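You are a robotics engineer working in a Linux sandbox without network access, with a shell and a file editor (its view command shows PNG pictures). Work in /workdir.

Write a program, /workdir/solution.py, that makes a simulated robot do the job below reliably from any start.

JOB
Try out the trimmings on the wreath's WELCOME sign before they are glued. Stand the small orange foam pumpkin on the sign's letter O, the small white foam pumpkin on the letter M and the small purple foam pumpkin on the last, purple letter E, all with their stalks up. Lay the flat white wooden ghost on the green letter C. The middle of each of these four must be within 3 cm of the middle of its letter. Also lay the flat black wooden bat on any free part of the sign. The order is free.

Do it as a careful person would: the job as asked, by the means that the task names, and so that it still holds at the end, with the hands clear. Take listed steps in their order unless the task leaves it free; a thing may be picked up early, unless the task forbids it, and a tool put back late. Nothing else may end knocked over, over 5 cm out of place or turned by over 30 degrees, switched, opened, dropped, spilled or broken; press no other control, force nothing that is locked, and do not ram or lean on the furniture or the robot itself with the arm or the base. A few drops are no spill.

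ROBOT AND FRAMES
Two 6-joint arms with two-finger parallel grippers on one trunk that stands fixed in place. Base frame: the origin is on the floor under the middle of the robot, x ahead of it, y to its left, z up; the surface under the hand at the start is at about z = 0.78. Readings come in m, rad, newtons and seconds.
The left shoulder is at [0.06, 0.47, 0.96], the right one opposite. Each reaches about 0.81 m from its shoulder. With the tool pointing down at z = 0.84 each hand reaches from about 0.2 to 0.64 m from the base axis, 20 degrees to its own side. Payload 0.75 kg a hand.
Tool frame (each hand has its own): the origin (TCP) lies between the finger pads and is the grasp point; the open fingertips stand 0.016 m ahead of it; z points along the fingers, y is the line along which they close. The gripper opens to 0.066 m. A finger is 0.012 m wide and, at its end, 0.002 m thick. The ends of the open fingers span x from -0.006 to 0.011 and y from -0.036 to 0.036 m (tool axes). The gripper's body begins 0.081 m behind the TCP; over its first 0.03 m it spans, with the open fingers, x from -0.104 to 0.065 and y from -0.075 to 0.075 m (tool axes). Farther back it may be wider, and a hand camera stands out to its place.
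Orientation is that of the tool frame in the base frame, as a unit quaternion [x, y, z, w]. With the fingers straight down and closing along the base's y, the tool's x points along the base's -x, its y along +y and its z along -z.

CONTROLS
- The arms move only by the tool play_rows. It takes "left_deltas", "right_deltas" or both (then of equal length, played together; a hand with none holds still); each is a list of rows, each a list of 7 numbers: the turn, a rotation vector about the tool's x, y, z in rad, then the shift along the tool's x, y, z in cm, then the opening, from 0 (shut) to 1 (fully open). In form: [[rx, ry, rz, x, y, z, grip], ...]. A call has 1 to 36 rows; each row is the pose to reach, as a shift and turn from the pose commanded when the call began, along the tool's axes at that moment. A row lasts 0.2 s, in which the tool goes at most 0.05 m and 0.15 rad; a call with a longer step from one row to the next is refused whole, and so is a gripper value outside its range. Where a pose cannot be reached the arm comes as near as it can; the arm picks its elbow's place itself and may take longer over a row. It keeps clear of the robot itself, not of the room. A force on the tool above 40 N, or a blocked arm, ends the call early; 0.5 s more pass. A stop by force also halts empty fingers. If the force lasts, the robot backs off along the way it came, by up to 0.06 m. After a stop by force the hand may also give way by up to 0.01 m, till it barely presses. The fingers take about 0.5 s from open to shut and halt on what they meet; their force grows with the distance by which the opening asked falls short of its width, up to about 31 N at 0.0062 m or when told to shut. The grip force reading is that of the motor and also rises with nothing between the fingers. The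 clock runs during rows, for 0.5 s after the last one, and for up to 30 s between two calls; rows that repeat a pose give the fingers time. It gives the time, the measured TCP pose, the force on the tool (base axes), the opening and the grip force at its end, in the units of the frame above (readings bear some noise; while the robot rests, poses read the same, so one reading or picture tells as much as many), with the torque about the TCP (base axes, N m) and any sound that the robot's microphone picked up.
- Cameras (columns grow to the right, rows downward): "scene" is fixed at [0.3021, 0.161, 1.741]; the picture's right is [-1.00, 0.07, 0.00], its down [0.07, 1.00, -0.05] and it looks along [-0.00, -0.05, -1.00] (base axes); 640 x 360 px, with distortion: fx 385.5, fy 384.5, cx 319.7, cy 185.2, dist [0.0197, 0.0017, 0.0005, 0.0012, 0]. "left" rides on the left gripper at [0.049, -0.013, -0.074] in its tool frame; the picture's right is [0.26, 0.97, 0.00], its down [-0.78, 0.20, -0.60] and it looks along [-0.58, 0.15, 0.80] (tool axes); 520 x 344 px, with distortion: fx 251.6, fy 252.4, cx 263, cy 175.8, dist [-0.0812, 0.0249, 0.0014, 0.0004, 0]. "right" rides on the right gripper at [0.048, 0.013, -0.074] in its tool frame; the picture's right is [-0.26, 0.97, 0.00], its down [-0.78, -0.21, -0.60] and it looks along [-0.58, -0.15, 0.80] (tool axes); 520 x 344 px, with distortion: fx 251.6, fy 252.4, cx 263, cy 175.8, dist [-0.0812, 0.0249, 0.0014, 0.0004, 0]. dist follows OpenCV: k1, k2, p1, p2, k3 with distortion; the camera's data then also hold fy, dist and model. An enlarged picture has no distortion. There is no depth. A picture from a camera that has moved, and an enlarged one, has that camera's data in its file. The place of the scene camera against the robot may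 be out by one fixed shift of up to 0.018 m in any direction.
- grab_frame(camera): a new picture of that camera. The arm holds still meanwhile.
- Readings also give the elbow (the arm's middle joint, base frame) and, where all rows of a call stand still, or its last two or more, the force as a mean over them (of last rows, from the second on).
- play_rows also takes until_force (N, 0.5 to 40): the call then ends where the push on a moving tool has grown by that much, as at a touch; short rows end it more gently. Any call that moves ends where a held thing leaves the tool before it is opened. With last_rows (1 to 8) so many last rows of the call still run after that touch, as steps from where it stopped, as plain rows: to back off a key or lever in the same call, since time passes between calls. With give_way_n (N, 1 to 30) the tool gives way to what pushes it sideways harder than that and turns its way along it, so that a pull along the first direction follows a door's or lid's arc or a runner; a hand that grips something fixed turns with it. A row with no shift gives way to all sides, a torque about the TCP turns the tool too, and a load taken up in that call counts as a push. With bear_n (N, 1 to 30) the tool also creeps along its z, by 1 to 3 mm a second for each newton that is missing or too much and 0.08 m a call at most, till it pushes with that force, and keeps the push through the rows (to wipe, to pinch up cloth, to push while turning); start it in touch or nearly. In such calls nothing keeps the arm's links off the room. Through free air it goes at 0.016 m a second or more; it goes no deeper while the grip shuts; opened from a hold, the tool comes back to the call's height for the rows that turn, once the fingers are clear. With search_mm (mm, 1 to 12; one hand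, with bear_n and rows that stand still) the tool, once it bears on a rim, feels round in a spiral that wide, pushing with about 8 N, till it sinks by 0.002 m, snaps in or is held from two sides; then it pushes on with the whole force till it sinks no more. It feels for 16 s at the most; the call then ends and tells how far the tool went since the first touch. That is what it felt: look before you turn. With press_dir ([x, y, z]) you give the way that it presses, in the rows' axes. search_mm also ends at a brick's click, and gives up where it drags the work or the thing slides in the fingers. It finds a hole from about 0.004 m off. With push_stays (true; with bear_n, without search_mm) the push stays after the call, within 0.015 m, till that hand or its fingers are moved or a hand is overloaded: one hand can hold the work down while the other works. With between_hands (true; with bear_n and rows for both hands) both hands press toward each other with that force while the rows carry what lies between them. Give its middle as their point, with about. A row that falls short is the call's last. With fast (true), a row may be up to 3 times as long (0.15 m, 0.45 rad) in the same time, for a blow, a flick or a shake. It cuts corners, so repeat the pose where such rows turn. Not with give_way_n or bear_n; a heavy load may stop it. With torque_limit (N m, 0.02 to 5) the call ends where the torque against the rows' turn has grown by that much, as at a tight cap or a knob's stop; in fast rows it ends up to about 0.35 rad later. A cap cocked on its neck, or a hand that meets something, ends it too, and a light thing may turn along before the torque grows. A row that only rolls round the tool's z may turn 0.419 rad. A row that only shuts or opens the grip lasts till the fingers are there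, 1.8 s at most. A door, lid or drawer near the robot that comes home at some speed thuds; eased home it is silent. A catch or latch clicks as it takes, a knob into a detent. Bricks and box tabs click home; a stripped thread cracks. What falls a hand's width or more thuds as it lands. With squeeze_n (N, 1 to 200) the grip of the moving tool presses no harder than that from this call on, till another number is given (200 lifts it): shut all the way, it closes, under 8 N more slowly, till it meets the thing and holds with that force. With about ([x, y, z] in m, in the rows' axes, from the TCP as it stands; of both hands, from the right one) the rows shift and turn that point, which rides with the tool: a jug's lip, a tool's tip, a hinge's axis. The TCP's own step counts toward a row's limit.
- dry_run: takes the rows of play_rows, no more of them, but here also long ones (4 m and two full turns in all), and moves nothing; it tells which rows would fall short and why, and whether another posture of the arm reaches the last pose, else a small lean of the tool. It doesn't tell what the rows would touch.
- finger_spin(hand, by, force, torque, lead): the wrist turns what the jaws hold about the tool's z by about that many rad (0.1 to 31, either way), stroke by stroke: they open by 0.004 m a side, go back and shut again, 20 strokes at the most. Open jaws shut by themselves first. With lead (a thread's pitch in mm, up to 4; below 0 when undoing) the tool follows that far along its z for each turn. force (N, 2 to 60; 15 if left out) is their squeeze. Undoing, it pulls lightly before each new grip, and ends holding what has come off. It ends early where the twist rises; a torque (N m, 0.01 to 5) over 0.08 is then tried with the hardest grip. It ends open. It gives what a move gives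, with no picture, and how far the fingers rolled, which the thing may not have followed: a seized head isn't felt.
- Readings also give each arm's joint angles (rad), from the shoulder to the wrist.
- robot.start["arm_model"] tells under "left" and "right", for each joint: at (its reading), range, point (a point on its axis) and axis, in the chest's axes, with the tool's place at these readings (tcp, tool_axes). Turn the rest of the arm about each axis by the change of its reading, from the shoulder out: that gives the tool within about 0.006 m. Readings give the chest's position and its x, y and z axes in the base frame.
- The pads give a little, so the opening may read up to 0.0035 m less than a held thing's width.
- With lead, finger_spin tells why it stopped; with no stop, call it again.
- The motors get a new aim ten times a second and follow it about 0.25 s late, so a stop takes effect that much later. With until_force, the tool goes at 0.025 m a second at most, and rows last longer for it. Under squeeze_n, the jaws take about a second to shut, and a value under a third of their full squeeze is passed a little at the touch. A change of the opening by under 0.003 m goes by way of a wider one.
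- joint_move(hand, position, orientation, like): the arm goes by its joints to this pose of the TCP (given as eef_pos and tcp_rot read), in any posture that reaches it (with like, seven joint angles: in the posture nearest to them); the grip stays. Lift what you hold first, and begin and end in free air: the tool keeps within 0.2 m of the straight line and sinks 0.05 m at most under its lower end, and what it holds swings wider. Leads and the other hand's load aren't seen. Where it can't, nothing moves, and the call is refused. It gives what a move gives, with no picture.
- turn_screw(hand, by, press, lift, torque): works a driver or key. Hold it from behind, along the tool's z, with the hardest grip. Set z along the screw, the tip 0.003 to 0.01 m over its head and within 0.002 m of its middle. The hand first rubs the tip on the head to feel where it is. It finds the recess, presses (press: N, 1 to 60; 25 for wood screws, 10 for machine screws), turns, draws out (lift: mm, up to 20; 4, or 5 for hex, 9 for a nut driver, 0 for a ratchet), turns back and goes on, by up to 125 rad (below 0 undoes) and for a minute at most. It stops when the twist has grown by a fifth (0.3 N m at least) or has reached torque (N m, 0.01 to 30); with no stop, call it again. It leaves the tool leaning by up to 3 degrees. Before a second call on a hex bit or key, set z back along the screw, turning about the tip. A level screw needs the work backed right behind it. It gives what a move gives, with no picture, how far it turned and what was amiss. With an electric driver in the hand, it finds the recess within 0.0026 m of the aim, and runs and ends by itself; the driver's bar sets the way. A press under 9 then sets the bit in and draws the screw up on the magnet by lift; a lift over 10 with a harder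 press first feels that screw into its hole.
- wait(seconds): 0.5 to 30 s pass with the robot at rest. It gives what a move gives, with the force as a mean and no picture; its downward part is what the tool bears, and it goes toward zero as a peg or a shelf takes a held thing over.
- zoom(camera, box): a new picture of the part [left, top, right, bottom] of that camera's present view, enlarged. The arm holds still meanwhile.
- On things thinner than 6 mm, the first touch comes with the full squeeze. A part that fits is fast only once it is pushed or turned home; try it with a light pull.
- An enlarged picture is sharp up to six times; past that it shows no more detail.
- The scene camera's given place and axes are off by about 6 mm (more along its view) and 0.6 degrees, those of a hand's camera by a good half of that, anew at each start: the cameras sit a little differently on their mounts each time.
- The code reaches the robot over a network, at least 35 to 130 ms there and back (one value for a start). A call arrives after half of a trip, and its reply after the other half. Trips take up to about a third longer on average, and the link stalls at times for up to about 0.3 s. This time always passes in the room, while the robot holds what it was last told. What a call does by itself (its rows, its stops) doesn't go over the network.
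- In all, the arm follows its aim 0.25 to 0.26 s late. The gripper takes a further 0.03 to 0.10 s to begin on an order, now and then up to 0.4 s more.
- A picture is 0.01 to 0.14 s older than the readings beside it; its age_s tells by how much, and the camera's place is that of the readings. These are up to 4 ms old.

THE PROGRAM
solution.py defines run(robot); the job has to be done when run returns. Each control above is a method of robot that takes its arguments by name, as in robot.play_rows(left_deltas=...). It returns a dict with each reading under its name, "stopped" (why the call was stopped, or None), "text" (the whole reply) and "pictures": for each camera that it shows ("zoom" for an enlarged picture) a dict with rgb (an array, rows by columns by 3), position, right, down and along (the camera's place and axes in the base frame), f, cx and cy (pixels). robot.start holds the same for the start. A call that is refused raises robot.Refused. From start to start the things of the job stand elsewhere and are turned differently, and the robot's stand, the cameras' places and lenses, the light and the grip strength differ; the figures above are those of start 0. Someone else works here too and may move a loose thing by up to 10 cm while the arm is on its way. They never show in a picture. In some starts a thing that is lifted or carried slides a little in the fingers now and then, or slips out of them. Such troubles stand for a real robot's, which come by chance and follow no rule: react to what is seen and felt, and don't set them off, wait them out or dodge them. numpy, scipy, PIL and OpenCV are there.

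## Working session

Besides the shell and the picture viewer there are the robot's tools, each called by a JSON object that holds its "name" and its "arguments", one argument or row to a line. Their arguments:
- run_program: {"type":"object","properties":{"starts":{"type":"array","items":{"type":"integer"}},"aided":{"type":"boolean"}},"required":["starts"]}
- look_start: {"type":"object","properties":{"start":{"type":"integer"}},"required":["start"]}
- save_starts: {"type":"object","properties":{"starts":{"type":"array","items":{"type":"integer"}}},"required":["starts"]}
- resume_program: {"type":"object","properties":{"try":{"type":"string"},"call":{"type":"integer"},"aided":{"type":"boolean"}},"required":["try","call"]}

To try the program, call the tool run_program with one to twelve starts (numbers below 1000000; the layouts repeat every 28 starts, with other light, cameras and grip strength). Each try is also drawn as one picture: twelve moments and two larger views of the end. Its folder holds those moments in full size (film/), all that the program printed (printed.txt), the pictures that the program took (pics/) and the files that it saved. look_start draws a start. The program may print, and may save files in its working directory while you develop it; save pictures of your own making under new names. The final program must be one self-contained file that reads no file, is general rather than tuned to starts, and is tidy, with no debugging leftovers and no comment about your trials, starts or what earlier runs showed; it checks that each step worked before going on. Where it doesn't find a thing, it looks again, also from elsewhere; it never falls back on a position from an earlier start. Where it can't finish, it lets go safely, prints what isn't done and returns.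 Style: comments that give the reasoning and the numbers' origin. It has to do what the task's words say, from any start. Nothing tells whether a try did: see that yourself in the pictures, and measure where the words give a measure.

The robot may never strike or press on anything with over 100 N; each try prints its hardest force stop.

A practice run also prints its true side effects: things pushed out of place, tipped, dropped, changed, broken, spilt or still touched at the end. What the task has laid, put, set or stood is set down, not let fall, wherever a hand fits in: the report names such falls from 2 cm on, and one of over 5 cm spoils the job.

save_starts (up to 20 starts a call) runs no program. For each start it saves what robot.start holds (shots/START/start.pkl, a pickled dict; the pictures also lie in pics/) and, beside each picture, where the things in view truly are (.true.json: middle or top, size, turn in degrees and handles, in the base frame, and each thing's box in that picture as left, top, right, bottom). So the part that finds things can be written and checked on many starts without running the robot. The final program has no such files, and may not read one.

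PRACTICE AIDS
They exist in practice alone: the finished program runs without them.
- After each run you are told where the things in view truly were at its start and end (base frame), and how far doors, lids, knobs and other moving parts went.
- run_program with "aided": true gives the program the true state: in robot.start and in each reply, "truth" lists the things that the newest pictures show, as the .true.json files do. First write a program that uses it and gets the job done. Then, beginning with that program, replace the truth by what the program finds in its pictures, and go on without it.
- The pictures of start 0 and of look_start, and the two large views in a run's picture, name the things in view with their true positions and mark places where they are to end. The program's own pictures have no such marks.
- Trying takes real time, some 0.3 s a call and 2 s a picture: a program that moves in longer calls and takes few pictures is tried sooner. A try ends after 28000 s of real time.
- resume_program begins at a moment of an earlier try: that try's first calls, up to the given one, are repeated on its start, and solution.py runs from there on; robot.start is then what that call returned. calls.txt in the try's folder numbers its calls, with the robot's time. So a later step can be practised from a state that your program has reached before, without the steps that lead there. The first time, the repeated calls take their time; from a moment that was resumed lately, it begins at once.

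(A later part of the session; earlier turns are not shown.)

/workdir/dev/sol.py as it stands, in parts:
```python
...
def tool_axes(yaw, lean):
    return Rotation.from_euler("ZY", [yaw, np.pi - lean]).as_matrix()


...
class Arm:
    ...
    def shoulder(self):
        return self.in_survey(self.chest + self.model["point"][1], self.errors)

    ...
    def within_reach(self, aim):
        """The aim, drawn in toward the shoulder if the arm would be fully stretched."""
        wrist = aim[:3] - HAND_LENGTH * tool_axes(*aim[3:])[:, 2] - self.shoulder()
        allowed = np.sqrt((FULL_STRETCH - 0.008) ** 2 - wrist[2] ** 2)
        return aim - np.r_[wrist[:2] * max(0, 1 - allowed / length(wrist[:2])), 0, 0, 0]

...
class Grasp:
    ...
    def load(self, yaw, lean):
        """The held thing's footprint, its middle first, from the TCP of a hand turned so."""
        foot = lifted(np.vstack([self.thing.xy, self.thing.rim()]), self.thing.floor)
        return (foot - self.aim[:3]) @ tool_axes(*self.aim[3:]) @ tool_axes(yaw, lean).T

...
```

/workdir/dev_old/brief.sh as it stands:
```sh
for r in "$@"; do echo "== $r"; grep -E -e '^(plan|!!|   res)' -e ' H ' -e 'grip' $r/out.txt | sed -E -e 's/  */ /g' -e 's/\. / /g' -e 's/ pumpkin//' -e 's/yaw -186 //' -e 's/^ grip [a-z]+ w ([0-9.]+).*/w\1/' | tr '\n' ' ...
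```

```bash
cd /workdir; head -c 29000 dev/p3_job.py
```

```text
# ---------------------------------------------------------------------------
# Planning. Costs weigh awkwardness: 1 is a slight drawback, 10 a likely collision.
# ---------------------------------------------------------------------------

# Pinches of the flat things between opposite sides of their outlines, the surest first:
# the middle in mm, the closing direction in degrees and the width in mm.
PINCHES = {
    "ghost": [((0, -17), 0, 41),                                # waist
              ((-7, 12), 38, 46), ((7, 12), -38, 46),           # crown and one arm
              ((0, 16), 0, 33)],                                # head
    "bat": [((0, 0), 90, 36), ((20, 2), 90, 32), ((-20, 2), 90, 32)],   # ears and tail, wings
}
HOVER = 0.07                    # backed off this far, the fingertips are clear of any stalk
DECK_FRONT, DECK_TOP = 0.174, 0.834     # of the plate that carries the arms
# A hand that points straight down cannot reach the far letters. With a pumpkin it keeps
# one lean from pick to place, so that the stalk stays up. On a flat thing, tips that lean
# by over 10 degrees find no hold: it is taken upright and put down with one edge first.
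LEANS = np.arange(0, 41, 5) * DEG
PINCH_LEANS, TILTS = LEANS[:2], LEANS[:6]
YAWS = np.arange(-180, 180, 10) * DEG


@dataclass
class Grasp:
    """A way for an arm to take a thing."""
    arm: Arm
    thing: Thing
    aim: np.ndarray
    width: float

    @property
    def opening(self):
        """Leaves 7 mm a side for errors of aim, or more round a pumpkin."""
        return self.width + 0.014 if self.thing.name in PINCHES else FULL_OPENING

    def load(self, yaw, lean):
        """The held thing's footprint, its middle first, from the TCP of a hand turned so."""
        foot = lifted(np.vstack([self.thing.xy, self.thing.rim()]), self.thing.floor)
        return (foot - self.aim[:3]) @ tool_axes(*self.aim[3:]) @ tool_axes(yaw, lean).T

    def resembles(self, other):
        return (self.arm is other.arm and length(self.aim[:2] - other.aim[:2]) < 0.015
                and abs(wrapped(self.aim[3] - other.aim[3])) < 20 * DEG)


def grasps(arm, thing, lean):
    """All ways to take the thing with this lean, each with its own cost."""
    if thing.name in PUMPKINS:
        for yaw in YAWS:
            # The tips reach 11 mm past the widest girth and stay 7 mm off the floor.
            middle = np.r_[thing.xy, thing.floor + PUMPKIN_MIDDLE]
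            tcp = middle - tool_axes(yaw, lean) @ [0.003, 0, 0.005]
            yield 0, Grasp(arm, thing, arm.aim_at(tcp, yaw, lean), 2 * PUMPKIN_RADIUS)
        return
    for rank, (middle, direction, width) in enumerate(PINCHES[thing.name]):
        for yaw in thing.yaw + (direction + np.array([-90, 90])) * DEG:
            # The very tips hold it, their lowest corners on the floor.
            axes = tool_axes(yaw, lean)
            tcp = np.r_[thing.to_world(np.array(middle) / 1000) - (axes @ [0.004, 0, 0.015])[:2],
                        thing.floor - (axes @ TIP_CORNER)[2]]
            yield (rank + 1) // 2 + 5 * lean, Grasp(arm, thing, arm.aim_at(tcp, yaw, lean), width / 1000)


def hand_points(opening):
    """Points on the hand in the tool frame. From its tip a finger grows to 55 by 26 mm
    within 60 mm; behind the fingers come the rail, the camera and the body."""
    points = [(x, side * (opening / 2 + y), 0.016 - 0.06 * t)
              for t in np.linspace(0, 1, 7) for side in (-1, 1)
              for x in (-0.005 - 0.024 * t, 0.002, 0.010 + 0.016 * t)
              for y in (0, 0.003 + 0.023 * t)]
    points += [(x, y, -0.081) for x in (-0.03, 0.02) for y in (-0.075, 0.075)]
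    points += [(x, y, z) for x, z in ((0.06, -0.066), (-0.104, -0.081)) for y in (-0.025, 0.025)]
    return np.array(points)


def backed_off(aim, distance):
    return aim - np.r_[distance * tool_axes(*aim[3:])[:, 2], 0, 0]


def crowding(gap, wanted):
    """A cost that is nothing with the wanted room and 10 at a touch."""
    return 10 * np.maximum(0, 1 - gap / wanted) ** 2


def cheapest(options):
    return min(options, key=lambda option: option[0])


@dataclass
class Surroundings:
    """All that the move of one trimming has to respect, and the plans made from it."""
    sign: Thing
    others: list        # the other trimmings
    edge: float         # the x of the table's near edge
    failed: list        # grasps that have come to nothing

    def clearance(self, points):
        """For each set of points, its least distance from the other trimmings."""
        gap = np.ones(points.shape[:-1])
        for thing in self.others:
            if thing.name in PUMPKINS:      # with its stalk, a pumpkin about fills a ball
                middle = np.r_[thing.xy, thing.floor + 0.021]
                gap = np.minimum(gap, length(points - middle) - PUMPKIN_RADIUS - 0.002)
            else:                           # a flat thing only hinders what is as low as itself
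                low = points[..., 2] < thing.floor + PLY
                gap = np.minimum(gap, np.where(low, -thing.inset(points[..., :2]), 1))
        return gap.min(axis=-1)

    def free_room(self, rims):
        """How far each rim keeps from the sign's edge and from the other trimmings."""
        rooms = [self.sign.inset(rims)] + [-other.inset(rims) for other in self.others]
        return np.min(rooms, axis=(0, -1))

    def hand_cost(self, grasp, tcps, yaw, lean):
        """How awkward it is to have the opened hand at each of these places."""
        arm, axes = grasp.arm, tool_axes(yaw, lean)
        twist = wrapped(yaw - arm.heading(tcps[:, :2]))
        wrist = tcps - (HAND_LENGTH + HOVER / 2) * axes[:, 2] - arm.shoulder()
        hand = tcps[:, None] + hand_points(grasp.opening) @ axes.T
        # The robot keeps its fingers off the deck as if they were fully open.
        wide = tcps[:, None] + hand_points(FULL_OPENING) @ axes.T - arm.errors[SHIFT]
        off_deck = np.maximum(wide[..., 0] - DECK_FRONT, wide[..., 2] - DECK_TOP).min(axis=-1)
        cost = (0.3 * twist ** 2 + crowding(self.clearance(hand), 0.018)
                + crowding(off_deck, 0.02) + crowding(FULL_STRETCH - length(wrist), 0.03))
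        # Nearer than 0.16 m the hand meets the arm's own base; the wrist rolls 135 degrees
        # either way with room to spare.
        possible = ((length(wrist) < FULL_STRETCH - 0.012) & (length(wrist[:, :2]) > 0.16)
                    & (np.abs(twist) < 135 * DEG))
        return np.where(possible, cost, np.inf)

    def plan_pick(self, arm, thing, lean, like=None):
        """The best grasp with this lean, by preference one like `like`, and its cost."""
        options = []
        for cost, grasp in grasps(arm, thing, lean):
            cost += self.hand_cost(grasp, grasp.aim[None, :3], *grasp.aim[3:])[0]
            cost += 1.5 * sum(grasp.resembles(other) for other in self.failed)
            if like:
                cost += abs(grasp.aim[3] - like.aim[3]) + 3 * (not grasp.resembles(like))
            if thing.name in PINCHES:
                # Both tips must come down on the floor that the thing lies on.
                points = hand_points(grasp.opening)
                tips = grasp.aim[:3] + points[points[:, 2] > 0.015] @ tool_axes(*grasp.aim[3:]).T
                inset = self.sign.inset(tips[:, :2]) * (1 if thing.floor > TABLE else -1)
                room = min(inset.min(), tips[:, 0].min() - self.edge)
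                cost += np.interp(room, [-0.015, 0, 0.008], [6, 3, 0])
            options.append((cost, grasp))
        return cheapest(options)

    def plan_place(self, grasp, relay):
        """The cost and aim for putting the thing down: on its letter, or else on a free part
        of the sign, within the reach of the arm `relay` if that is to take it on."""
        name = grasp.thing.name
        anywhere = relay or name not in LETTER_OF
        if anywhere:
            spots = self.sign.to_world(grid([(-0.2, -0.03), (0.201, 0.031)], 0.015).reshape(-1, 2))
        else:
            spots = self.sign.to_world(LETTERS[[LETTER_OF[name]]])
        options = []
        for yaw, tilt in product(YAWS, TILTS if name in PINCHES else [0]):
            lean = grasp.aim[4] + tilt
            load = grasp.load(yaw, lean)
            tcps = lifted(spots - load[0, :2], SIGN_FACE - load[:, 2].min())
            room = self.free_room(tcps[:, None, :2] + load[:, :2])
            # The letters are so close together that a neighbour's box may just be touched.
            cost = crowding(room, 0.03) if anywhere else crowding(room + 0.01, 0.015)
            cost += self.hand_cost(grasp, tcps, yaw, lean)
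            cost += 0.1 * abs(wrapped(yaw - grasp.aim[3])) + 4 * tilt
            if relay:                       # 0.55 m is an easy reach for an upright hand
                cost += 20 * np.maximum(0, length(spots - relay.shoulder()[:2]) - 0.55)
            options.append((cost.min(), grasp.arm.aim_at(tcps[cost.argmin()], yaw, lean)))
        return cheapest(options)

    def plan_move(self, arms, thing):
        """The cost, the grasp and the relay arm (or None) for a thing's next move."""
        options = [(np.inf, None, None)]
        for arm, other_arm in (arms, arms[::-1]):
            # Passing on helps only with what the other arm cannot well reach already.
            far = length(thing.xy - other_arm.shoulder()[:2]) > 0.62
            relays = [None, other_arm] if far else [None]
            for lean in PINCH_LEANS if thing.name in PINCHES else LEANS:
                cost, grasp = self.plan_pick(arm, thing, lean)
                cost += 2 * lean + crowding(45 * DEG - lean, 22 * DEG)
                for relay in relays if np.isfinite(cost) else []:
                    detour = 0 if not relay else 4 if thing.floor == TABLE else 20
                    options.append((cost + self.plan_place(grasp, relay)[0] + detour, grasp, relay))
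        return cheapest(options)

    def plan_carry(self, grasp, start, place):
        """Aims from start to above place. The load keeps low and off the table's edge, so
        that it comes to no harm if it slips. So it goes round the pumpkins, and over them
        only where there is no way round."""
        hand, options = hand_points(grasp.width), []
        parts = np.linspace(0, 1, 25)[:, None]
        line = start + parts * (place - start)
        loads = np.array([grasp.load(*aim[3:]) for aim in line])
        points = np.concatenate([loads, [hand @ tool_axes(*aim[3:]).T for aim in line]], axis=1)
        shifts = grid(around(np.zeros(2), 0.121), 0.03).reshape(-1, 2)
        for (height, cost), shift in product(((0.022, 0), (0.07, 5)), shifts):
            way = line.copy()
            way[:, :2] += (1 - abs(2 * parts - 1)) * shift
            way[:, 2] = TABLE + height - loads[..., 2].min(axis=1)
            tight = crowding(self.clearance(way[:, None, :3] + points), 0.02)
            # The ends are as tight as they must be; the way between can be chosen.
            cost += tight[1:-1].max() + tight.mean() - max(tight[0], tight[-1])
            cost += length(np.diff(way[:, :2], axis=0)).sum()
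            cost += 0.3 * crowding(way[:, 0] - self.edge, 0.05).mean()
            # The wreath lies 0.1 m and more beyond the middle of the sign.
            cost += 100 * max(0, way[12, 0] - max(start[0], place[0], self.sign.xy[0]) - 0.07)
            cost += 100 * length(grasp.arm.within_reach(way[12]) - way[12])
            options.append((cost, way[::12]))
        return cheapest(options)[1]


# ---------------------------------------------------------------------------
# The job
# ---------------------------------------------------------------------------

# Halfway between what a trimming scores and what look-alikes on the table score.
LEAST_SCORE = {"ghost": 0.7, "bat": 0.7, **dict.fromkeys(PUMPKINS, 0.85)}
NEAR_ENOUGH = 0.016             # of the 30 mm allowed, the rest is left for errors of sight
MOST_TRIES = 8                  # for each trimming


class Job:
    def __init__(self, robot):
        self.robot = robot
        self.arms = Arm(robot, "left"), Arm(robot, "right")
        self.sign = None
        self.bare_sign = None           # the first survey, and the sign's place in it
        self.things = {}                # the trimmings found in this round
        self.expected = {}              # where each was last seen or put down
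        self.edge = None
        self.failed = []
        self.tries = dict.fromkeys(TRIMMINGS, 0)

    def surroundings(self, name):
        others = [thing for thing in self.things.values() if thing.name != name]
        return Surroundings(self.sign, others, self.edge, self.failed)

    def overview(self):
        return View.of(self.robot.grab_frame(camera="scene")["pictures"]["scene"])

    def sharp_overview(self):
        """The scene picture at 1 mm a pixel, pieced together from enlargements."""
        view = self.overview()
        gain = np.clip((view.position[2] - TABLE) / view.lens[0, 0] / 0.001, 1.5, 5)
        size = np.array(view.rgb.shape[1::-1])
        lens, large = np.diag([gain, gain, 1]) @ view.lens, tuple((size * gain).astype(int))
        maps = cv2.initUndistortRectifyMap(view.lens, view.dist, None, lens, large, cv2.CV_32FC1)
        rgb = cv2.remap(view.rgb, *maps, cv2.INTER_CUBIC, borderMode=cv2.BORDER_REPLICATE)
        # Tiles that overlap by 4 % cover the middle of the work area.
        middle = grid([(0.2, -0.5), (0.66, 0.56)], 0.03).reshape(-1, 2)
        pixels = view.project(lifted(middle, TABLE))
        pixels = pixels[((pixels > 0) & (pixels < size)).all(axis=1)]
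        tile = size / gain
        for index in np.unique((pixels - pixels.min(axis=0)) // (0.96 * tile), axis=0):
            corner = np.clip(pixels.min(axis=0) + (0.96 * index - 0.02) * tile, 0, size - tile)
            box = np.r_[corner, corner + tile].astype(int).tolist()
            part = View.of(self.robot.zoom(camera="scene", box=box)["pictures"]["zoom"])
            cv2.warpAffine(part.rgb, (lens @ np.linalg.inv(part.lens))[:2], large, rgb,
                           borderMode=cv2.BORDER_TRANSPARENT)
        return replace(view, rgb=rgb, lens=lens, dist=np.zeros(5),
                       usable=np.ones(rgb.shape[:2], np.uint8))

    def is_decoy(self, view, thing):
        """Pumpkins are printed on the sign too, and the ghost's round head with its dark
        eyes looks much like the white one."""
        ghost = self.things.get("ghost")
        if thing.name == "white pumpkin" and ghost and length(thing.xy - ghost.xy) < 0.025:
            return True
        if self.sign.inset(thing.xy) < 0:
            return False
        spot = self.sign.to_own(thing.xy)
        debug("same", thing, sign_patch(view, self.sign, spot) @ sign_patch(*self.bare_sign, spot))
        return sign_patch(view, self.sign, spot) @ sign_patch(*self.bare_sign, spot) > 0.6

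    def find(self, view, name, area):
        """Look for a trimming in a view, and note where it is."""
        expected = self.expected.get(name)

        def trust(thing):       # at the expected place a match dulled by glare or shade will do
            return thing.score + 0.2 * (expected is not None and length(thing.xy - expected) < 0.012)

        found = list(candidates(view, name, area, self.sign, expected))
        best = max((thing for thing in found if not self.is_decoy(view, thing)), key=trust, default=None)
        debug("find", view, name, area, dict(self.things, sign=self.sign), sorted(found, key=lambda t: (t is not best, -t.score)))
        if not best or trust(best) < LEAST_SCORE[name]:
            return None
        self.things[name], self.expected[name] = best, best.xy
        return best

    def survey(self):
        """Park the arms, and find the sign in a new sharp overview."""
        for _ in range(3):
            self.clear_hands()
            view = self.sharp_overview()
            self.sign, self.things = find_sign(view, WORK_AREA), {}
            if self.sign:
                return view
        raise Setback("the sign is not to be seen")

    def search(self, name):
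        """Look for a trimming with the hand cameras: where it was, then all over the table."""
        spots = [self.expected[name]] if name in self.expected else []
        spots += [np.array([x, side * y]) for side in (1, -1)
                  for x, y in ((0.28, 0.5), (0.48, 0.5), (0.48, 0.3), (0.48, 0.1), (0.28, 0.1), (0.28, 0.3))]
        for spot in spots:
            arm, idle = self.arms if spot[1] > 0 else self.arms[::-1]
            idle.park()
            # The camera looks ahead of the fingers; from this height it covers 0.3 m.
            yaw = arm.heading(spot)
            back = min(0.07, length(spot - arm.shoulder()[:2]) - 0.2)
            arm.travel(np.r_[spot - turned([back, 0], yaw), TABLE + 0.16, yaw, 0], within=0.05)
            if self.find(arm.look(), name, around(spot, 0.2)):
                return
        raise Setback("it is not to be seen")

    def in_place(self, name):
        thing = self.things.get(name)
        if not (thing and thing.upright):
            return False
        if name in LETTER_OF:
            return length(self.sign.to_own(thing.xy) - LETTERS[LETTER_OF[name]]) < NEAR_ENOUGH
        return self.surroundings(name).free_room(thing.rim()) > 0

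    def line_up(self, grasp):
        """Come down over the thing in two stages, with the hand camera keeping it in line;
        give the grasp as last seen. At 0.04 m the tips are still above a pumpkin's body."""
        arm, name, lean = grasp.arm, grasp.thing.name, grasp.aim[4]
        surroundings = self.surroundings(name)
        planned, _ = surroundings.plan_pick(arm, grasp.thing, lean, like=grasp)
        arm.travel(backed_off(grasp.aim, HOVER), within=0.005)
        height = HOVER
        for _ in range(7):
            thing = self.find(arm.look(), name, around(grasp.thing.xy, 0.15))
            if not thing:
                raise Setback("it is no longer where it was")
            cost, grasp = surroundings.plan_pick(arm, thing, lean, like=grasp)
            if cost > planned + 8:
                raise Setback("it has to be taken another way")
            gap = backed_off(grasp.aim, height) - arm.aim()
            if length(gap[:3]) > 0.01 or abs(gap[3]) > 8 * DEG:
                height = HOVER
                arm.travel(backed_off(grasp.aim, height), within=0.005)
            elif height == HOVER:
                height, arm.opening = 0.04, grasp.opening
                arm.go(backed_off(grasp.aim, height), within=0.003, speed=0.08)
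            else:
                return grasp
        raise Setback("it does not stay put")

    def pick_up(self, grasp):
        """Close the fingers on the thing; give the grasp as it has turned out."""
        arm, aim = grasp.arm, grasp.aim
        if grasp.thing.name in PINCHES:
            # Only tips that touch the floor catch a 3 mm edge.
            arm.go(backed_off(aim, 0.012), within=0.0025, speed=0.08)
            arm.move(backed_off(aim, 0.002), speed=0.04)
            arm.touch_down(aim[2] - 0.006)
        else:
            arm.move(aim, speed=0.06)
        if arm.aim()[2] > aim[2] + 0.008:
            raise Setback("the fingers met something on the way down")
        # 12 N hardly dent the foam; tips on the floor also have its friction to overcome.
        arm.grip(0.0, squeeze_n=22 if grasp.thing.name in PINCHES else 12)
        debug("grip", arm, grasp.thing.name, aim)
        if not self.holds(grasp):
            raise Setback("the fingers missed it")
        return replace(grasp, aim=np.r_[aim[:2], arm.aim()[2], aim[3:]])

    @staticmethod
    def holds(grasp):
        """Fingers that have shut far past the thing's width hold a stalk or a tip at most."""
        arm = grasp.arm
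        return (arm.opening == 0 and "left the tool" not in arm.reading["text"]
                and 0.6 * grasp.width < arm.read("gripper_width") < grasp.width + 0.008)

    def carry(self, grasp, relay):
        """Bring the held thing to just above its place."""
        arm = grasp.arm
        for _ in range(3):
            surroundings = self.surroundings(grasp.thing.name)
            cost, place = surroundings.plan_place(grasp, relay)
            if not np.isfinite(cost):
                raise Setback("its place has got out of reach")
            arm.go(*surroundings.plan_carry(grasp, arm.aim(), place), within=0.004, speed=0.1)
            debug("grip", arm, grasp.thing.name, place)
            if not self.holds(grasp):
                raise Setback("it slipped out of the fingers")
            if not self.follow_sign():
                return

    def follow_sign(self):
        """Tell whether the sign has been moved; if so, note where it and its load now are.
        The arm hides only a part of it."""
        old, new = self.sign, find_sign(self.overview(), around(self.sign.xy, 0.36), radius=0.12)
        if not new or length(new.to_world(LETTERS) - old.to_world(LETTERS)).max() < 0.008:
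            return False
        for thing in self.things.values():
            if thing.floor > TABLE:
                self.things[thing.name] = replace(thing, xy=new.to_world(old.to_own(thing.xy)),
                                                  yaw=thing.yaw + new.yaw - old.yaw)
        self.sign = new
        return True

    def set_down(self, grasp):
        """Lower the held thing onto what is below it."""
        arm, here = grasp.arm, grasp.arm.aim()
        load = here[:3] + grasp.load(*here[3:])
        self.expected[grasp.thing.name] = load[0, :2]
        floor = SIGN_FACE if self.sign.inset(load[:, :2]).max() > 0 else TABLE
        rest = here[2] + floor - load[:, 2].min()
        if grasp.thing.name in PINCHES:
            # Fingertips that opened while touching the sign would drag it along.
            arm.move(np.r_[here[:2], rest + 0.003, here[3:]], speed=0.05)
        else:
            # It may have slid down in the fingers, so the last of the way is felt for.
            arm.move(np.r_[here[:2], rest + 0.006, here[3:]], speed=0.05)
            arm.touch_down(rest - 0.004)

    def let_go(self, grasp):
        """Set down what the hand may hold, open the fingers and draw back."""
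        arm = grasp.arm
        try:
            if self.holds(grasp):
                self.set_down(grasp)
        finally:
            arm.grip(grasp.opening)
            debug("grip", arm, grasp.thing.name, arm.aim())
            arm.go(arm.aim() + [0, 0, HOVER, 0, 0], within=0.03, speed=0.08)

    def fetch(self, grasp, relay):
        try:
            grasp = self.line_up(grasp)
            try:
                grasp = self.pick_up(grasp)
                self.carry(grasp, relay)
            finally:
                self.let_go(grasp)
        except Setback:
            self.failed.append(grasp)
            raise

    def clear_hands(self):
        for arm in self.arms:
            for _ in range(3):
                try:
                    arm.park()
                    break
                except Setback as setback:
                    print(f"Parking the {arm.side} hand: {setback}")

    def calibrate(self):
        """Fit both arms to a survey during which the sign has stayed put; give the next."""
        view = self.survey()
        self.bare_sign, self.edge = (view, self.sign), table_edge(view, self.sign)
        debug("edge", self.edge)
        for _ in range(3):
            sign, fitted = self.sign, True
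            for arm in self.arms:
                try:
                    arm.calibrate(view, sign)
                except Setback as setback:
                    print(f"Calibrating the {arm.side} arm: {setback}")
                    fitted = False
                self.clear_hands()
            view = self.survey()
            if fitted and length(sign.to_world(LETTERS) - self.sign.to_world(LETTERS)).max() < 0.006:
                break
        return view

    def next_move(self, names):
        """The grasp and relay for the trimming whose turn it is, unless that one is hemmed
        in (a cost over 7) or has failed again and again."""
        best = np.inf, None, None
        for name in names:
            turn = 0.5 * TRIMMINGS.index(name) + max(0, self.tries[name] - 3)
            if turn < best[0]:
                cost, grasp, relay = self.surroundings(name).plan_move(self.arms, self.things[name])
                debug("plan", name, cost, grasp and grasp.arm, grasp and grasp.aim, relay)
                best = cheapest([best, (turn + max(0, cost - 7), grasp, relay)])
        return best[1:]

    def work(self):
        view = self.calibrate()
        while True:
            for name in TRIMMINGS:
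                self.find(view, name, WORK_AREA)
            for name in TRIMMINGS:
                if name not in self.things and self.tries[name] < MOST_TRIES:
                    try:
                        self.search(name)
                    except Setback as setback:
                        print(f"Looking for the {name}: {setback}")
                        self.tries[name] += 3
                    self.clear_hands()
            grasp, relay = self.next_move([name for name in self.left_to_do() if name in self.things
                                           and self.tries[name] < MOST_TRIES])
            if not grasp:
                return
            self.tries[grasp.thing.name] += 1
            try:
                self.fetch(grasp, relay)
            except Setback as setback:
                print(f"Fetching the {grasp.thing.name}: {setback}")
            view = self.survey()

    def left_to_do(self):
        return [name for name in TRIMMINGS if not self.in_place(name)]


def run(robot):
    job = Job(robot)
    try:
        job.work()
    except (Setback, robot.Refused) as trouble:
        print(f"Stopping: {trouble}")
        job.clear_hands()
    left = job.left_to_do()
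    print("Not in place: " + ", ".join(left) if left else "All five trimmings are in place.")
```

```bash
cd /workdir; cat dev/p4_debug.py; cat dev/brief.sh; ls runs/015_start73; grep -n -i "force\|stop" runs/015_start73/out.txt | cut -c1-330 | head -30
```

```text
import pickle, time
np.set_printoptions(precision=1, suppress=True, linewidth=200)
_LOG, _TXT, _VIEWS, _STATE = [], [], {}, {}
def debug(kind, *a):
    if kind == "find":
        view, name, area, known, found = a
        if id(view.rgb) not in _VIEWS:
            _VIEWS[id(view.rgb)] = (view, dict(vars(view), rgb=cv2.imencode(".jpg", view.rgb, [cv2.IMWRITE_JPEG_QUALITY, 97, cv2.IMWRITE_JPEG_SAMPLING_FACTOR, cv2.IMWRITE_JPEG_SAMPLING_FACTOR_444])[1], usable=cv2.imencode(".png", view.usable)[1]))
        _LOG.append((_VIEWS[id(view.rgb)][1], name, area, {k: dict(vars(v)) for k, v in known.items()}, [dict(vars(f)) for f in found], _STATE.get("truth")))
        f = found[0]
        _TXT.append("  find#%d %s %s %s yaw %.0f score %.2f/%.2f %s" % (len(_LOG) - 1, "S" if view.position[2] > 1.4 else "H", name, 1000 * f.xy, f.yaw / DEG, f.score, max([g.score for g in found if length(g.xy - f.xy) > .02 and getattr(g, "same", 0) <= 0.6], default=0), "up %d same %.2f" % (f.upright, getattr(f, "same", 0))))
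    elif kind == "move":
        arm, aim = a
        u = np.array([1000] * 3 + [1 / DEG] * 2)
        _TXT.append("    move %s %s err %s lead %s F %s t %s" % (arm.side[0], (aim * u).round(), (arm.aim() - arm.within_reach(aim)) * u, (1000 * arm.last_lead).round(), arm.read("contact_force"), arm.reading["clock"]))
    elif kind == "same":
        a[0].same = a[1]
    elif kind == "nudge":
        arm, rise = a
        _TXT.append("    nudge %.1f at %s ez %.1f F %s T %s" % (1000 * rise, 1000 * arm.aim()[:3], 1000 * arm.read("eef_pos")[2], arm.read("contact_force"), arm.read("wrist_torque")))
    elif kind == "cal":
        arm, fit, n = a
        _TXT.append("cal %s n %d %s\n   res %s tips %s" % (arm.side, n, (1000 * fit.x).round(), np.abs(fit.fun[:6 * n]).reshape(-1, 6).max(axis=1), fit.fun[6 * n:6 * n + 4]))
    elif kind == "grip":
        arm, name, aim = a
        _TXT.append("  grip %s w %.1f f %s off %s F %s t %s" % (name, 1000 * arm.read("gripper_width"), arm.read("finger_force"), 1000 * (arm.aim() - aim)[:3], arm.read("contact_force"), arm.reading["clock"]))
        if _STATE.get("pics"): arm.look()
    elif kind == "plan":
        name, cost, arm, pick, relay = a
        _TXT.append("plan %s cost %.1f %s %s relay %s" % (name, cost, arm and arm.side, arm and pick * ([1000] * 3 + [1 / DEG] * 2), bool(relay)))
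    else:
        _TXT.append("  %s %s" % (kind, " ".join(map(str, a))))
class _Spy:
    def __init__(self, r): self._r = r
    def __getattr__(self, n):
        f = getattr(self._r, n)
        if n in ("start", "Refused"): return f
        def g(**k):
            r = f(**k)
            if r.get("pictures"): _STATE["truth"] = r.get("truth")
            odd = [l for l in r["text"].split("\n") if not l.startswith(("clock", "left_", "right_", "chest", "stops so far", "left joints allow", "right joints allow", "taken")) and "times; it has" not in l]
            if odd or r["stopped"]: _TXT.append("!! %s t %s" % ([o.split("(the readings")[0].split("; the commanded")[0] for o in odd], r.get("clock")))
            return r
        return g
_run = run
def run(robot):
    _STATE["pics"] = PICS
    try:
        _run(_Spy(robot))
    finally:
        open("out.txt", "w").write("\n".join(_TXT) + "\n")
        pickle.dump(_LOG, open("log.pkl", "wb"))
for r in "$@"; do echo "== $r"; grep -E -e '^(plan|!!|   res|  edge)' -e ' H ' -e '  grip' $r/out.txt | sed -E -e 's/  */ /g' -e 's/\. / /g' -e 's/ pumpkin//' -e 's/^ grip [a-z]+ w ([0-9]+).*/w\1/' -e 's/^ find#([0-9]+) H.*score ([0-9.]+).* up ([01]).*/#\1:\2u\3/' -e 's/u1$//' -e 's/ relay False//' -e 's/cost //' -e 's/\[ ?[-0-9.]+ [-0-9.]+ [-0-9.]+ ([-0-9.]+) ([-0-9.]+) ?\]/[\1 \2]/' -e 's/(edge 0....).*/\1/' | tr '\n' ' ' | sed -e 's/plan/|/g'; echo; cat $r/printed.txt | cut -c1-150; done
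calls.txt
film
film.png
log.pkl
out.txt
pics
printed.txt
solution.py
138:!! ['stopped in row 8 (left hand): the force on the tool passed its limit at 40 N '] t 263.0
141:!! ['stopped in row 2 (left hand): the force on the tool passed its limit at 40 N '] t 267.7
167:!! ['stopped in row 7 (left hand): the force on the tool passed its limit at 40 N '] t 312.1
168:!! ['stopped in row 3 (left hand): the force on the tool passed its limit at 40 N '] t 313.1
190:!! ['stopped in row 7 (left hand): the force on the tool passed its limit at 40 N '] t 353.2
213:!! ['stopped in row 8 (left hand): the force on the tool passed its limit at 40 N '] t 396.3
263:!! ['stopped in row 4 (left hand): the force on the tool passed its limit at 40 N '] t 484.5
318:!! ['stopped in row 8 (left hand): the force on the tool passed its limit at 40 N '] t 582.9
```

```bash
cd /workdir; bash dev/brief.sh runs/015_start73 | cut -c1-260 | head -60
```

```text
== runs/015_start73
 edge 0.255  res [0.6 0.5 0.8 0.5] tips [-0 0.2 0.1 -0.6]  res [0.3 0.6 1 0.6] tips [ 0.2 -0.2 -0.3 0.2] | ghost 4.7 left [-86 0] #7:0.91 #8:0.49 | ghost 0.9 left [-81 0] #15:0.85 #16:0.87 w41 w41 w55 | purple 6.1 right [10 0] relay True #24:1.10 #25:1.06 w49 
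Fetching the ghost: it is no longer where it was
Fetching the white pumpkin: stopped in row 8 (left hand): the force on the tool passed its limit at 40 N (the readings are from after the stop); the c
Parking the left hand: stopped in row 2 (left hand): the force on the tool passed its limit at 40 N (the readings are from after the stop); the comman
solution.py:244: RuntimeWarning: invalid value encountered in divide
  return summed(field * valid, kernel) / kernel.sum()
Fetching the white pumpkin: stopped in row 3 (left hand): the force on the tool passed its limit at 40 N (the readings are from after the stop); the c
Fetching the white pumpkin: stopped in row 7 (left hand): the force on the tool passed its limit at 40 N (the readings are from after the stop); the c
Fetching the white pumpkin: stopped in row 8 (left hand): the force on the tool passed its limit at 40 N (the readings are from after the stop); the c
Fetching the white pumpkin: stopped in row 4 (left hand): the force on the tool passed its limit at 40 N (the readings are from after the stop); the c
Fetching the white pumpkin: stopped in row 8 (left hand): the force on the tool passed its limit at 40 N (the readings are from after the stop); the c
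Fetching the white pumpkin: it does not stay put
Fetching the white pumpkin: it does not stay put
Not in place: white pumpkin
```

```bash
cd /workdir; sed -n 118,195p runs/015_start73/out.txt | cut -c1-200; head -5 runs/015_start73/printed.txt | cut -c1-900
```

```text
    nudge -3.0 at [481.6 202.2 808. ] ez 811.3 F [-0.7, 0.9, 6.2] T [0.22, 0.35, -0.1]
    nudge -3.0 at [482.1 201.7 806.5] ez 810.6 F [0.6, -0.4, 8.4] T [0.24, 0.47, -0.14]
    nudge 5.9 at [482.4 201.6 807.5] ez 810.7 F [2.6, -0.6, 0.8] T [-0.25, -0.34, 0.09]
  grip purple pumpkin w 65.9 f 0.1 off [0. 0. 0.] F [5.4, -2.4, 1.4] t 232.4
    move l [482. 202. 876. -40.  20.] err [-0.4 -1.6  0.2 -0.3  0.1] lead [  1. -45. -11.   3.  -0.   2.] F [-1.6, 0.8, -10.5] t 234.8
    move l [482. 200. 930. -40.  20.] err [-1.1 -0.4 -0.4  0.2 -0.1] lead [ -1. -44. -13.   3.  -1.  -4.] F [-1.6, -0.1, -9.5] t 236.6
    move l [ 220.  700. 1000.   45.    0.] err [ 1.  -0.8 -0.4  0.1  0.1] lead [ -5.  -2. -15.   1.   2.  -2.] F [-5.6, -12.1, -6.3] t 242.0
  find#36 S sign [466.    8.6] yaw 81 score 0.67/0.00 up 1 same 0.00
  find#37 S ghost [465.2  11.6] yaw 39 score 0.94/0.50 up 1 same -0.04
  find#38 S purple pumpkin [482.  203.2] yaw -186 score 1.11/0.00 up 1 same 0.31
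  find#39 S white pumpkin [ 274.  -184.8] yaw -186 score 1.05/0.00 up 1 same 0.00
  find#40 S orange pumpkin [300.  -12.8] yaw -186 score 1.13/-0.00 up 1 same 0.00
  find#41 S bat [434. 346.] yaw -142 score 0.94/0.40 up 1 same 0.00
plan white pumpkin cost 1.4 left [ 274.1 -185.4  803.8  -80.    25. ] relay False
    move l [ 269. -156.  867.  -80.   25.] err [ 1.6  1.4 -4.2  0.3 -0.2] lead [ 1. -4. -9.  1.  3. -2.] F [0.4, -0.6, 5.6] t 256.2
  find#42 H white pumpkin [ 279.2 -191.2] yaw -186 score 0.87/0.49 up 1 same 0.00
    move l [ 269. -164.  867.  -70.   25.] err [ 1.   0.  -0.1 -0.4 -0.2] lead [  4. -10.   1.  -4.  -6.   8.] F [-1.7, 3.8, 5.2] t 258.8
  find#43 H white pumpkin [ 282.8 -192. ] yaw -186 score 0.94/0.54 up 1 same 0.00
    move l [ 277. -177.  840.  -70.   25.] err [-1.1 -0.1  0.4  0.   0.3] lead [ -3.  -1. -30.  -4.  13.   6.] F [-14.0, 34.5, 0.3] t 260.8
  find#44 H white pumpkin [ 281.6 -193.2] yaw -186 score 0.93/0.58 up 1 same 0.00
!! ['stopped in row 8 (left hand): the force on the tool passed its limit at 40 N '] t 263.0
  grip white pumpkin w 65.9 f 0.0 off [0. 0. 0.] F [5.5, -16.7, 0.8] t 264.4
    move l [ 283. -192.  886.  -70.   26.] err [-0.8  1.5  7.7  0.2  0.4] lead [ -3. -11. -42.  -0.  30.  -7.] F [8.6, -23.9, -3.6] t 266.8
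!! ['stopped in row 2 (left hand): the force on the tool passed its limit at 40 N '] t 267.7
    move l [ 280. -180.  930.  -70.   26.] err [ 1.4  2.  -0.5 -0.1 -0.5] lead [ -1. -13. -24.   2.  17.  -2.] F [12.6, -37.9, 2.5] t 269.5
    move l [ 220.  700. 1000.   45.    0.] err [ 0.6 -0.7  1.6 -0.1 -0.2] lead [ -2.  -2. -17.  -1.   7.  -0.] F [-5.2, -12.0, -4.8] t 277.9
  find#45 S sign [466.    8.6] yaw 81 score 0.67/0.00 up 1 same 0.00
  find#46 S ghost [465.2  11.6] yaw 39 score 0.94/0.50 up 1 same -0.04
  find#47 S purple pumpkin [482.  203.2] yaw -186 score 1.11/0.00 up 1 same 0.30
  find#48 S white pumpkin [ 274. -184.] yaw -186 score 1.06/0.00 up 1 same 0.00
  find#49 S orange pumpkin [300.  -13.2] yaw -186 score 1.13/-0.00 up 1 same 0.00
  find#50 S bat [434. 346.] yaw -142 score 0.94/0.40 up 1 same 0.00
plan white pumpkin cost 1.8 left [ 274.  -184.6  803.8  -90.    25. ] relay False
    move l [ 274. -155.  867.  -90.   25.] err [ 2.6 -8.4 10.8  0.2  1.8] lead [ 2. -9. -0.  5. -5. -7.] F [1.0, -1.1, 5.6] t 291.7
    move l [ 274. -155.  867.  -90.   25.] err [-0.4 -0.4 -4.  -0.5 -0.4] lead [ -2. -24.   9.  -1.  -9.  -1.] F [6.6, -15.5, 3.6] t 293.3
  find#51 H white pumpkin [ 278. -192.] yaw -186 score 0.87/0.54 up 1 same 0.00
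    move l [ 278. -176.  840.  -90.   25.] err [-1.7  1.2  2.2 -0.1 -0.4] lead [ -0.  -4. -24.   4.   6.   2.] F [-14.6, 35.6, -0.4] t 295.2
    move l [ 278. -176.  840.  -90.   25.] err [ 1.2 -2.9  3.   0.   0.6] lead [-3. -9. -8.  8. -8. -3.] F [-1.0, 0.7, 3.8] t 296.6
    move l [ 278. -176.  840.  -90.   25.] err [-2.9  5.1 -9.8 -0.3 -1.5] lead [ -2. -31.  -4.  -1.  -7.   3.] F [-10.0, 25.7, -1.9] t 298.0
    move l [ 278. -176.  840.  -90.   25.] err [ 1.   0.9 -7.   0.2 -0.3] lead [ -0. -39. -12.  -0.   2.   1.] F [11.9, -31.9, -1.8] t 299.6
  find#52 H white pumpkin [ 278.4 -193.2] yaw -186 score 0.90/0.55 up 1 same 0.00
    move l [ 273. -165.  867.  -80.   25.] err [ 2.2  0.3 -4.5  0.2 -0. ] lead [  4. -15.  -6.  -4.  -0.   5.] F [0.5, -1.7, 2.3] t 302.4
  find#53 H white pumpkin [ 278.4 -191.6] yaw -186 score 0.96/0.56 up 1 same 0.00
    move l [ 278. -163.  867.  -90.   25.] err [ 0.8 -1.1  7.7  0.1  0.2] lead [ -0. -13.  14.   1. -16.  -0.] F [2.4, -5.4, 6.5] t 304.9
    move l [ 278. -163.  867.  -90.   25.] err [ 0.3  0.3 -3.2  0.1  0.1] lead [ -0. -12.   1.   2.  -3.   0.] F [4.9, -11.0, 5.0] t 306.4
  find#54 H white pumpkin [ 279.2 -191.2] yaw -186 score 0.95/0.55 up 1 same 0.00
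    move l [ 279. -175.  840.  -90.   25.] err [-2.4  1.5  1.5 -0.1 -0.1] lead [  1.   5. -39.   4.  11.   2.] F [-13.5, 32.6, 1.1] t 308.4
    move l [ 279. -175.  840.  -90.   25.] err [-1.6 -1.8 -1.6 -0.4 -0.1] lead [ -3.  -9. -17.   5.   1.   4.] F [-14.8, 35.0, -0.1] t 309.8
  find#55 H white pumpkin [ 277.2 -191.6] yaw -186 score 0.95/0.67 up 1 same 0.00
!! ['stopped in row 7 (left hand): the force on the tool passed its limit at 40 N '] t 312.1
!! ['stopped in row 3 (left hand): the force on the tool passed its limit at 40 N '] t 313.1
    move l [ 276. -183.  930.  -90.   24.] err [ 0.1 -0.5  8.7  0.1  0.9] lead [  3. -27.   1.  -3.   2.   3.] F [7.6, -17.5, -2.4] t 315.4
    move l [ 220.  700. 1000.   45.    0.] err [-0.2 -0.2  3.5  0.   0.6] lead [ -2.   2. -15.   0.   0.   1.] F [-4.2, -11.3, -6.6] t 323.9
  find#56 S sign [466.    8.6] yaw 81 score 0.67/0.00 up 1 same 0.00
  find#57 S ghost [465.2  11.6] yaw 39 score 0.94/0.50 up 1 same -0.05
  find#58 S purple pumpkin [482.  203.2] yaw -186 score 1.11/0.00 up 1 same 0.30
  find#59 S white pumpkin [ 274. -184.] yaw -186 score 1.05/0.00 up 1 same 0.00
  find#60 S orange pumpkin [299.6 -13.2] yaw -186 score 1.13/-0.00 up 1 same 0.00
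  find#61 S bat [434. 346.] yaw -142 score 0.94/0.39 up 1 same 0.00
plan white pumpkin cost 3.2 left [ 274.2 -184.6  803.8  -70.    25. ] relay False
    move l [ 264. -157.  867.  -70.   25.] err [-0.5 -1.1  1.4  0.1 -0.1] lead [  2. -13.  15.  -0. -13.   1.] F [3.2, -8.0, 5.6] t 337.8
  find#62 H white pumpkin [ 281.6 -190.4] yaw -186 score 0.91/0.52 up 1 same 0.00
    move l [ 267. -165.  867.  -60.   25.] err [ 0.6 -0.2 -0.6 -0.2  0. ] lead [  4. -15.  15.  -6. -11.   7.] F [1.9, -7.9, 6.0] t 340.4
  find#63 H white pumpkin [ 282.4 -191.2] yaw -186 score 0.90/0.66 up 1 same 0.00
    move l [ 272. -164.  867.  -70.   25.] err [  0.7   4.2 -11.2   0.4  -1.1] lead [ -1. -22.  -3.   1.  -5.   2.] F [5.6, -18.2, 3.0] t 343.0
    move l [ 272. -164.  867.  -70.   25.] err [-0.5  0.6 -4.1  0.1 -0.4] lead [  4. -33. -16.   0.  -1.  -2.] F [-0.7, 2.4, -2.1] t 344.5
  find#64 H white pumpkin [ 280.8 -190.8] yaw -186 score 0.94/0.56 up 1 same 0.00
    move l [ 275. -175.  840.  -70.   25.] err [-0.9 -2.   9.2 -0.3  0.8] lead [  3.  -9. -14.  -4.  -2.   3.] F [-11.1, 32.3, 0.8] t 346.5
    move l [ 275. -175.  840.  -70.   25.] err [ 0.6 -2.6  6.7 -0.3  1. ] lead [  2.  -1. -12.  -4.   6.   6.] F [3.1, -8.3, 5.2] t 348.1
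    move l [ 275. -175.  840.  -70.   25.] err [-0.3  0.2 -5.3  0.1 -0.4] lead [  1. -12.  -7.  -2.   4.   3.] F [-10.0, 29.2, 0.6] t 349.7
    move l [ 275. -175.  840.  -70.   25.] err [-0.6  1.4 -6.4  0.2 -0.7] lead [ -0. -44.   1.   1.  -1.  -1.] F [10.2, -32.4, -1.4] t 351.0
  find#65 H white pumpkin [ 282.  -193.6] yaw -186 score 0.86/0.55 up 1 same 0.00
!! ['stopped in row 7 (left hand): the force on the tool passed its limit at 40 N '] t 353.2
  grip white pumpkin w 65.9 f 0.1 off [0. 0. 0.] F [2.7, -7.1, -1.8] t 354.6
    move l [ 279. -188.  874.  -70.   24.] err [ 0.7 -2.4 16.4  0.   1.3] lead [ -1. -35.  25.   3. -19.  -1.] F [2.9, -7.8, -6.4] t 356.9
    move l [ 278. -184.  930.  -70.   26.] err [ 0.7 -2.  14.4  0.   2. ] lead [ -1.  -3. -24.   4.   9.  -3.] F [1.9, -4.2, -6.6] t 358.7
    move l [ 220.  700. 1000.   45.    0.] err [ -4.8 -11.2  -7.7  -0.4  -1.9] lead [ -4.  -1. -13.   0.   0.   1.] F [-4.8, -10.5, -6.8] t 367.2
  find#66 S sign [466.    8.6] yaw 81 score 0.67/0.00 up 1 same 0.00
Fetching the ghost: it is no longer where it was
Fetching the white pumpkin: stopped in row 8 (left hand): the force on the tool passed its limit at 40 N (the readings are from after the stop); the commanded pose is now the measured one
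Parking the left hand: stopped in row 2 (left hand): the force on the tool passed its limit at 40 N (the readings are from after the stop); the commanded pose is now the measured one
solution.py:244: RuntimeWarning: invalid value encountered in divide
  return summed(field * valid, kernel) / kernel.sum()
```

View /workdir/runs/015_start73/film.png

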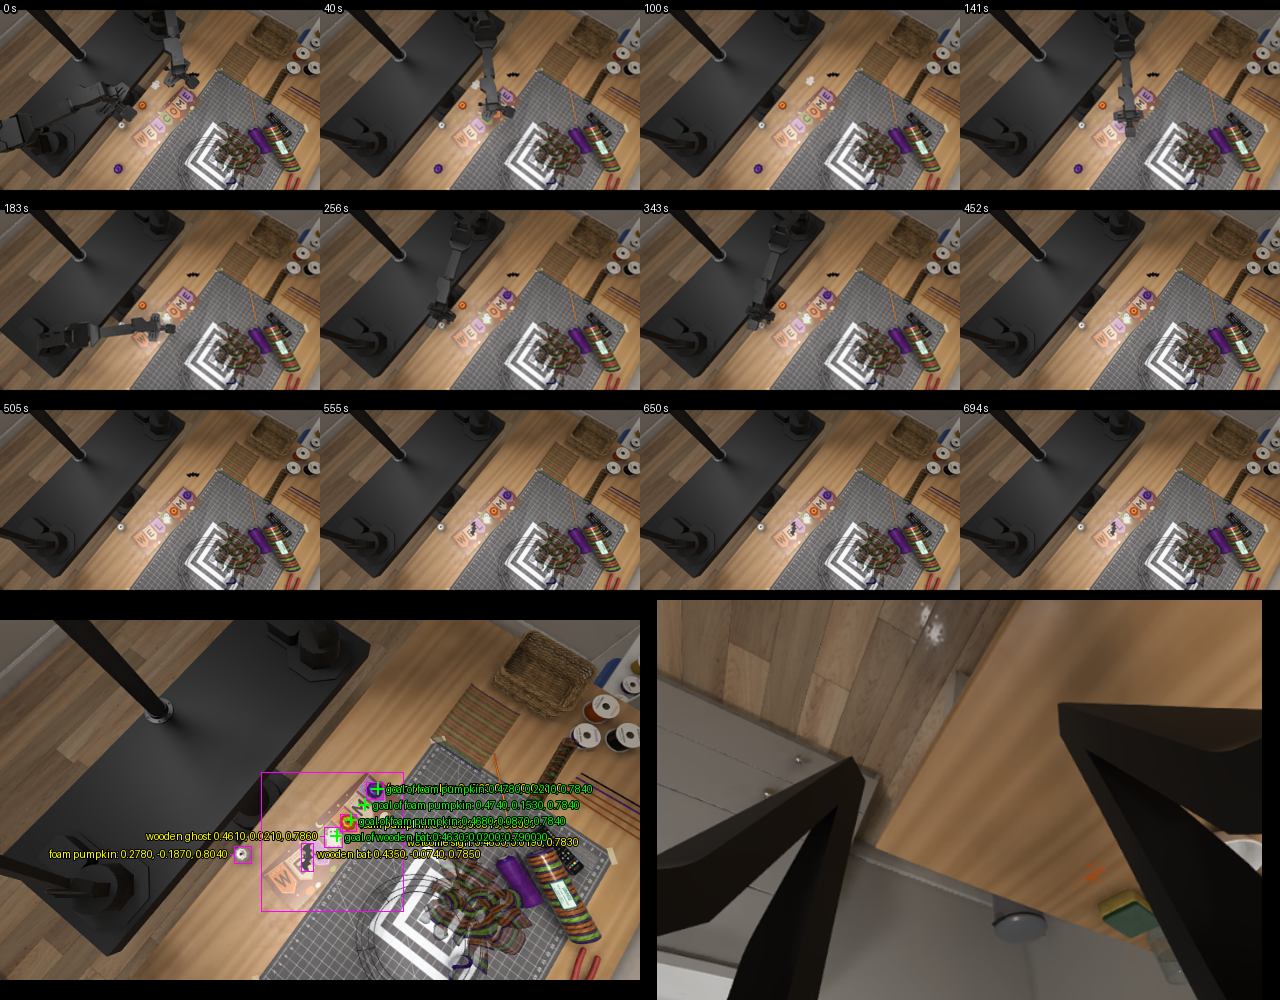

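```bash
cd /workdir; head -5 runs/015_start73/calls.txt | cut -c1-200; cat > dev/stretch.py <<'E'
import re,glob,sys,pickle,numpy as np
sys.path.insert(0,'dev')
import sol as S
rows=[]
for r in sorted(glob.glob(sys.argv[1])):
    n=int(r.split('start')[1]); st=pickle.load(open(f'shots/{n%28}/start.pkl','rb'))
    class R: start=st
    arms={s[0]:S.Arm(R,s) for s in('left','right')}
    seen=set()
    for l in open(r+'/out.txt'):
        m=re.match(r'cal (\w+) n \d+ \[(.*)\]',l)
        if m: arms[m[1][0]].errors=np.array(m[2].split(),float)/1000; seen.add(m[1][0])
        m=re.match(r'\s+move (\w) \[(.*?)\] err \[(.*?)\] lead .* F \[(.*?)\]',l)
        if m and m[1] in seen:
            a=arms[m[1]]; u=np.array([1000]*3+[1/S.DEG]*2)
            aim=a.within_reach(np.array(m[2].split(),float)/u)+np.array(m[3].split(),float)/u
            w=aim[:3]-S.HAND_LENGTH*S.tool_axes(*aim[3:])[:,2]-a.shoulder()
            rows.append((np.linalg.norm(w),np.linalg.norm(np.array(m[4].split(','),float)),n))
rows=np.array(rows)
for lo in list(np.arange(.15,.55,.05))+list(np.arange(.55,.61,.005)):
    hi=lo+(.05 if lo<.549 else .005); s=rows[(rows[:,0]>=lo)&(rows[:,0]<hi)]
    if len(s): print('%.3f n %d med %.1f p90 %.1f max %.1f (%d)'%(lo,len(s),np.median(s[:,1]),np.percentile(s[:,1],90),s[:,1].max(),s[s[:,1].argmax(),2]))
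E
python3 dev/stretch.py 'runs/015_*'; cat dev/plan28.py; grep '^cal' runs/015_start73/out.txt
```

```text
1 0.8 s joint_move
2 6.0 s play_rows
3 6.8 s joint_move
4 12.6 s play_rows
5 12.6 s grab_frame
0.200 n 12 med 8.6 p90 12.0 max 29.3 (76)
0.250 n 10 med 8.2 p90 10.6 max 13.8 (78)
0.300 n 50 med 7.6 p90 10.4 max 13.3 (72)
0.350 n 196 med 11.5 p90 14.4 max 18.6 (80)
0.400 n 77 med 7.9 p90 15.0 max 19.1 (73)
0.450 n 47 med 8.0 p90 18.8 max 22.8 (80)
0.500 n 70 med 8.8 p90 22.4 max 26.1 (82)
0.550 n 6 med 9.4 p90 12.5 max 13.0 (77)
0.555 n 13 med 8.8 p90 21.5 max 28.4 (73)
0.560 n 22 med 8.7 p90 25.5 max 30.8 (83)
0.565 n 48 med 10.1 p90 24.8 max 32.1 (73)
0.570 n 46 med 10.3 p90 30.0 max 32.4 (73)
0.575 n 70 med 10.4 p90 29.9 max 35.6 (73)
0.580 n 47 med 10.5 p90 33.0 max 35.6 (73)
0.585 n 37 med 19.6 p90 36.9 max 38.4 (73)
0.590 n 31 med 9.2 p90 35.0 max 38.5 (73)
0.595 n 48 med 14.6 p90 35.7 max 40.0 (73)
0.600 n 2 med 14.0 p90 18.3 max 19.3 (80)
import sys,json,glob,pickle,time,numpy as np
sys.path.insert(0,'dev'); import sol as S
from dataclasses import replace
from multiprocessing import Pool
class R: pass
def layout(k):
    r=R(); r.start=pickle.load(open(f'shots/{k}/start.pkl','rb'))
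    ts={}
    for kk in (k,k+28):
      for f in glob.glob(f'shots/{kk}/pics/*.true.json'):
        for t in json.load(open(f))['things']:
            if t['name'] in ('wooden ghost','wooden bat','welcome sign','foam pumpkin'): ts[(t['name'],round(t['centre'][1],2))]=t
    job=S.Job(r)
    mk=lambda n,t:S.Thing(n,np.array(t['centre'][:2]),t['yaw']*S.DEG,S.TABLE,1,True)
    ps=sorted([t for t in ts.values() if t['name']=='foam pumpkin'],key=lambda t:t['centre'][1])
    for n,t in zip(S.PUMPKINS,ps): job.things[n]=mk(n,t)
    for t in ts.values():
        n=t['name'].split()[1]
        if n=='sign': job.sign=mk(n,t)
        elif n!='pumpkin': job.things[n]=mk(n,t)
    job.edge=0.305 if k in (1,16,26) else 0.205 if k in (3,4,9,14,15,21,22) else 0.255
    return job
def one(k):
    job=layout(k); out='%2d n%d '%(k,len(job.things)); t0=time.process_time()
    for _ in range(9):
        names=[n for n in job.left_to_do() if n in job.things]
        if not names: break
        g,relay=job.next_move(names)
        if not g: out+=' STUCK %s'%names; break
        n=g.thing.name; su=job.surroundings(n); job.tries[n]+=1
        c1=su.plan_pick(g.arm,g.thing,g.aim[4])[0]; c2,pl=su.plan_place(g,relay)
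        way=su.plan_carry(g,g.aim,pl)
        out+='| %s%s %s %.1f+%.1f L%d/%d%s%s '%(n[:2],'%d'%(g.width*1000) if n in S.PINCHES else '',g.arm.side[0],c1,c2,round(g.aim[4]/S.DEG),round(pl[4]/S.DEG),' R' if relay else '',' HIGH' if way[1][2]>0.855 else '')
        job.things[n]=replace(g.thing,xy=(pl[:3]+g.load(*pl[3:])[0])[:2],yaw=g.thing.yaw+pl[3]-g.aim[3],floor=S.SIGN_FACE)
    return out+' %.0fs'%(time.process_time()-t0)
if __name__=='__main__':
    for o in Pool(4).map(one,range(28)): print(o)
cal left n 4 [ 34.   2.  -1. -67.  25. -22.   0.  15.  -8.  -0.  -3.   0.   1.   2.  -7.  -2.  -2.]
cal right n 4 [ -3.   3.  -6. -37. -20.  38.   7.  -9.  -1.  -0.   6.  -6.   2.   5.   3.  -0.   1.]
```

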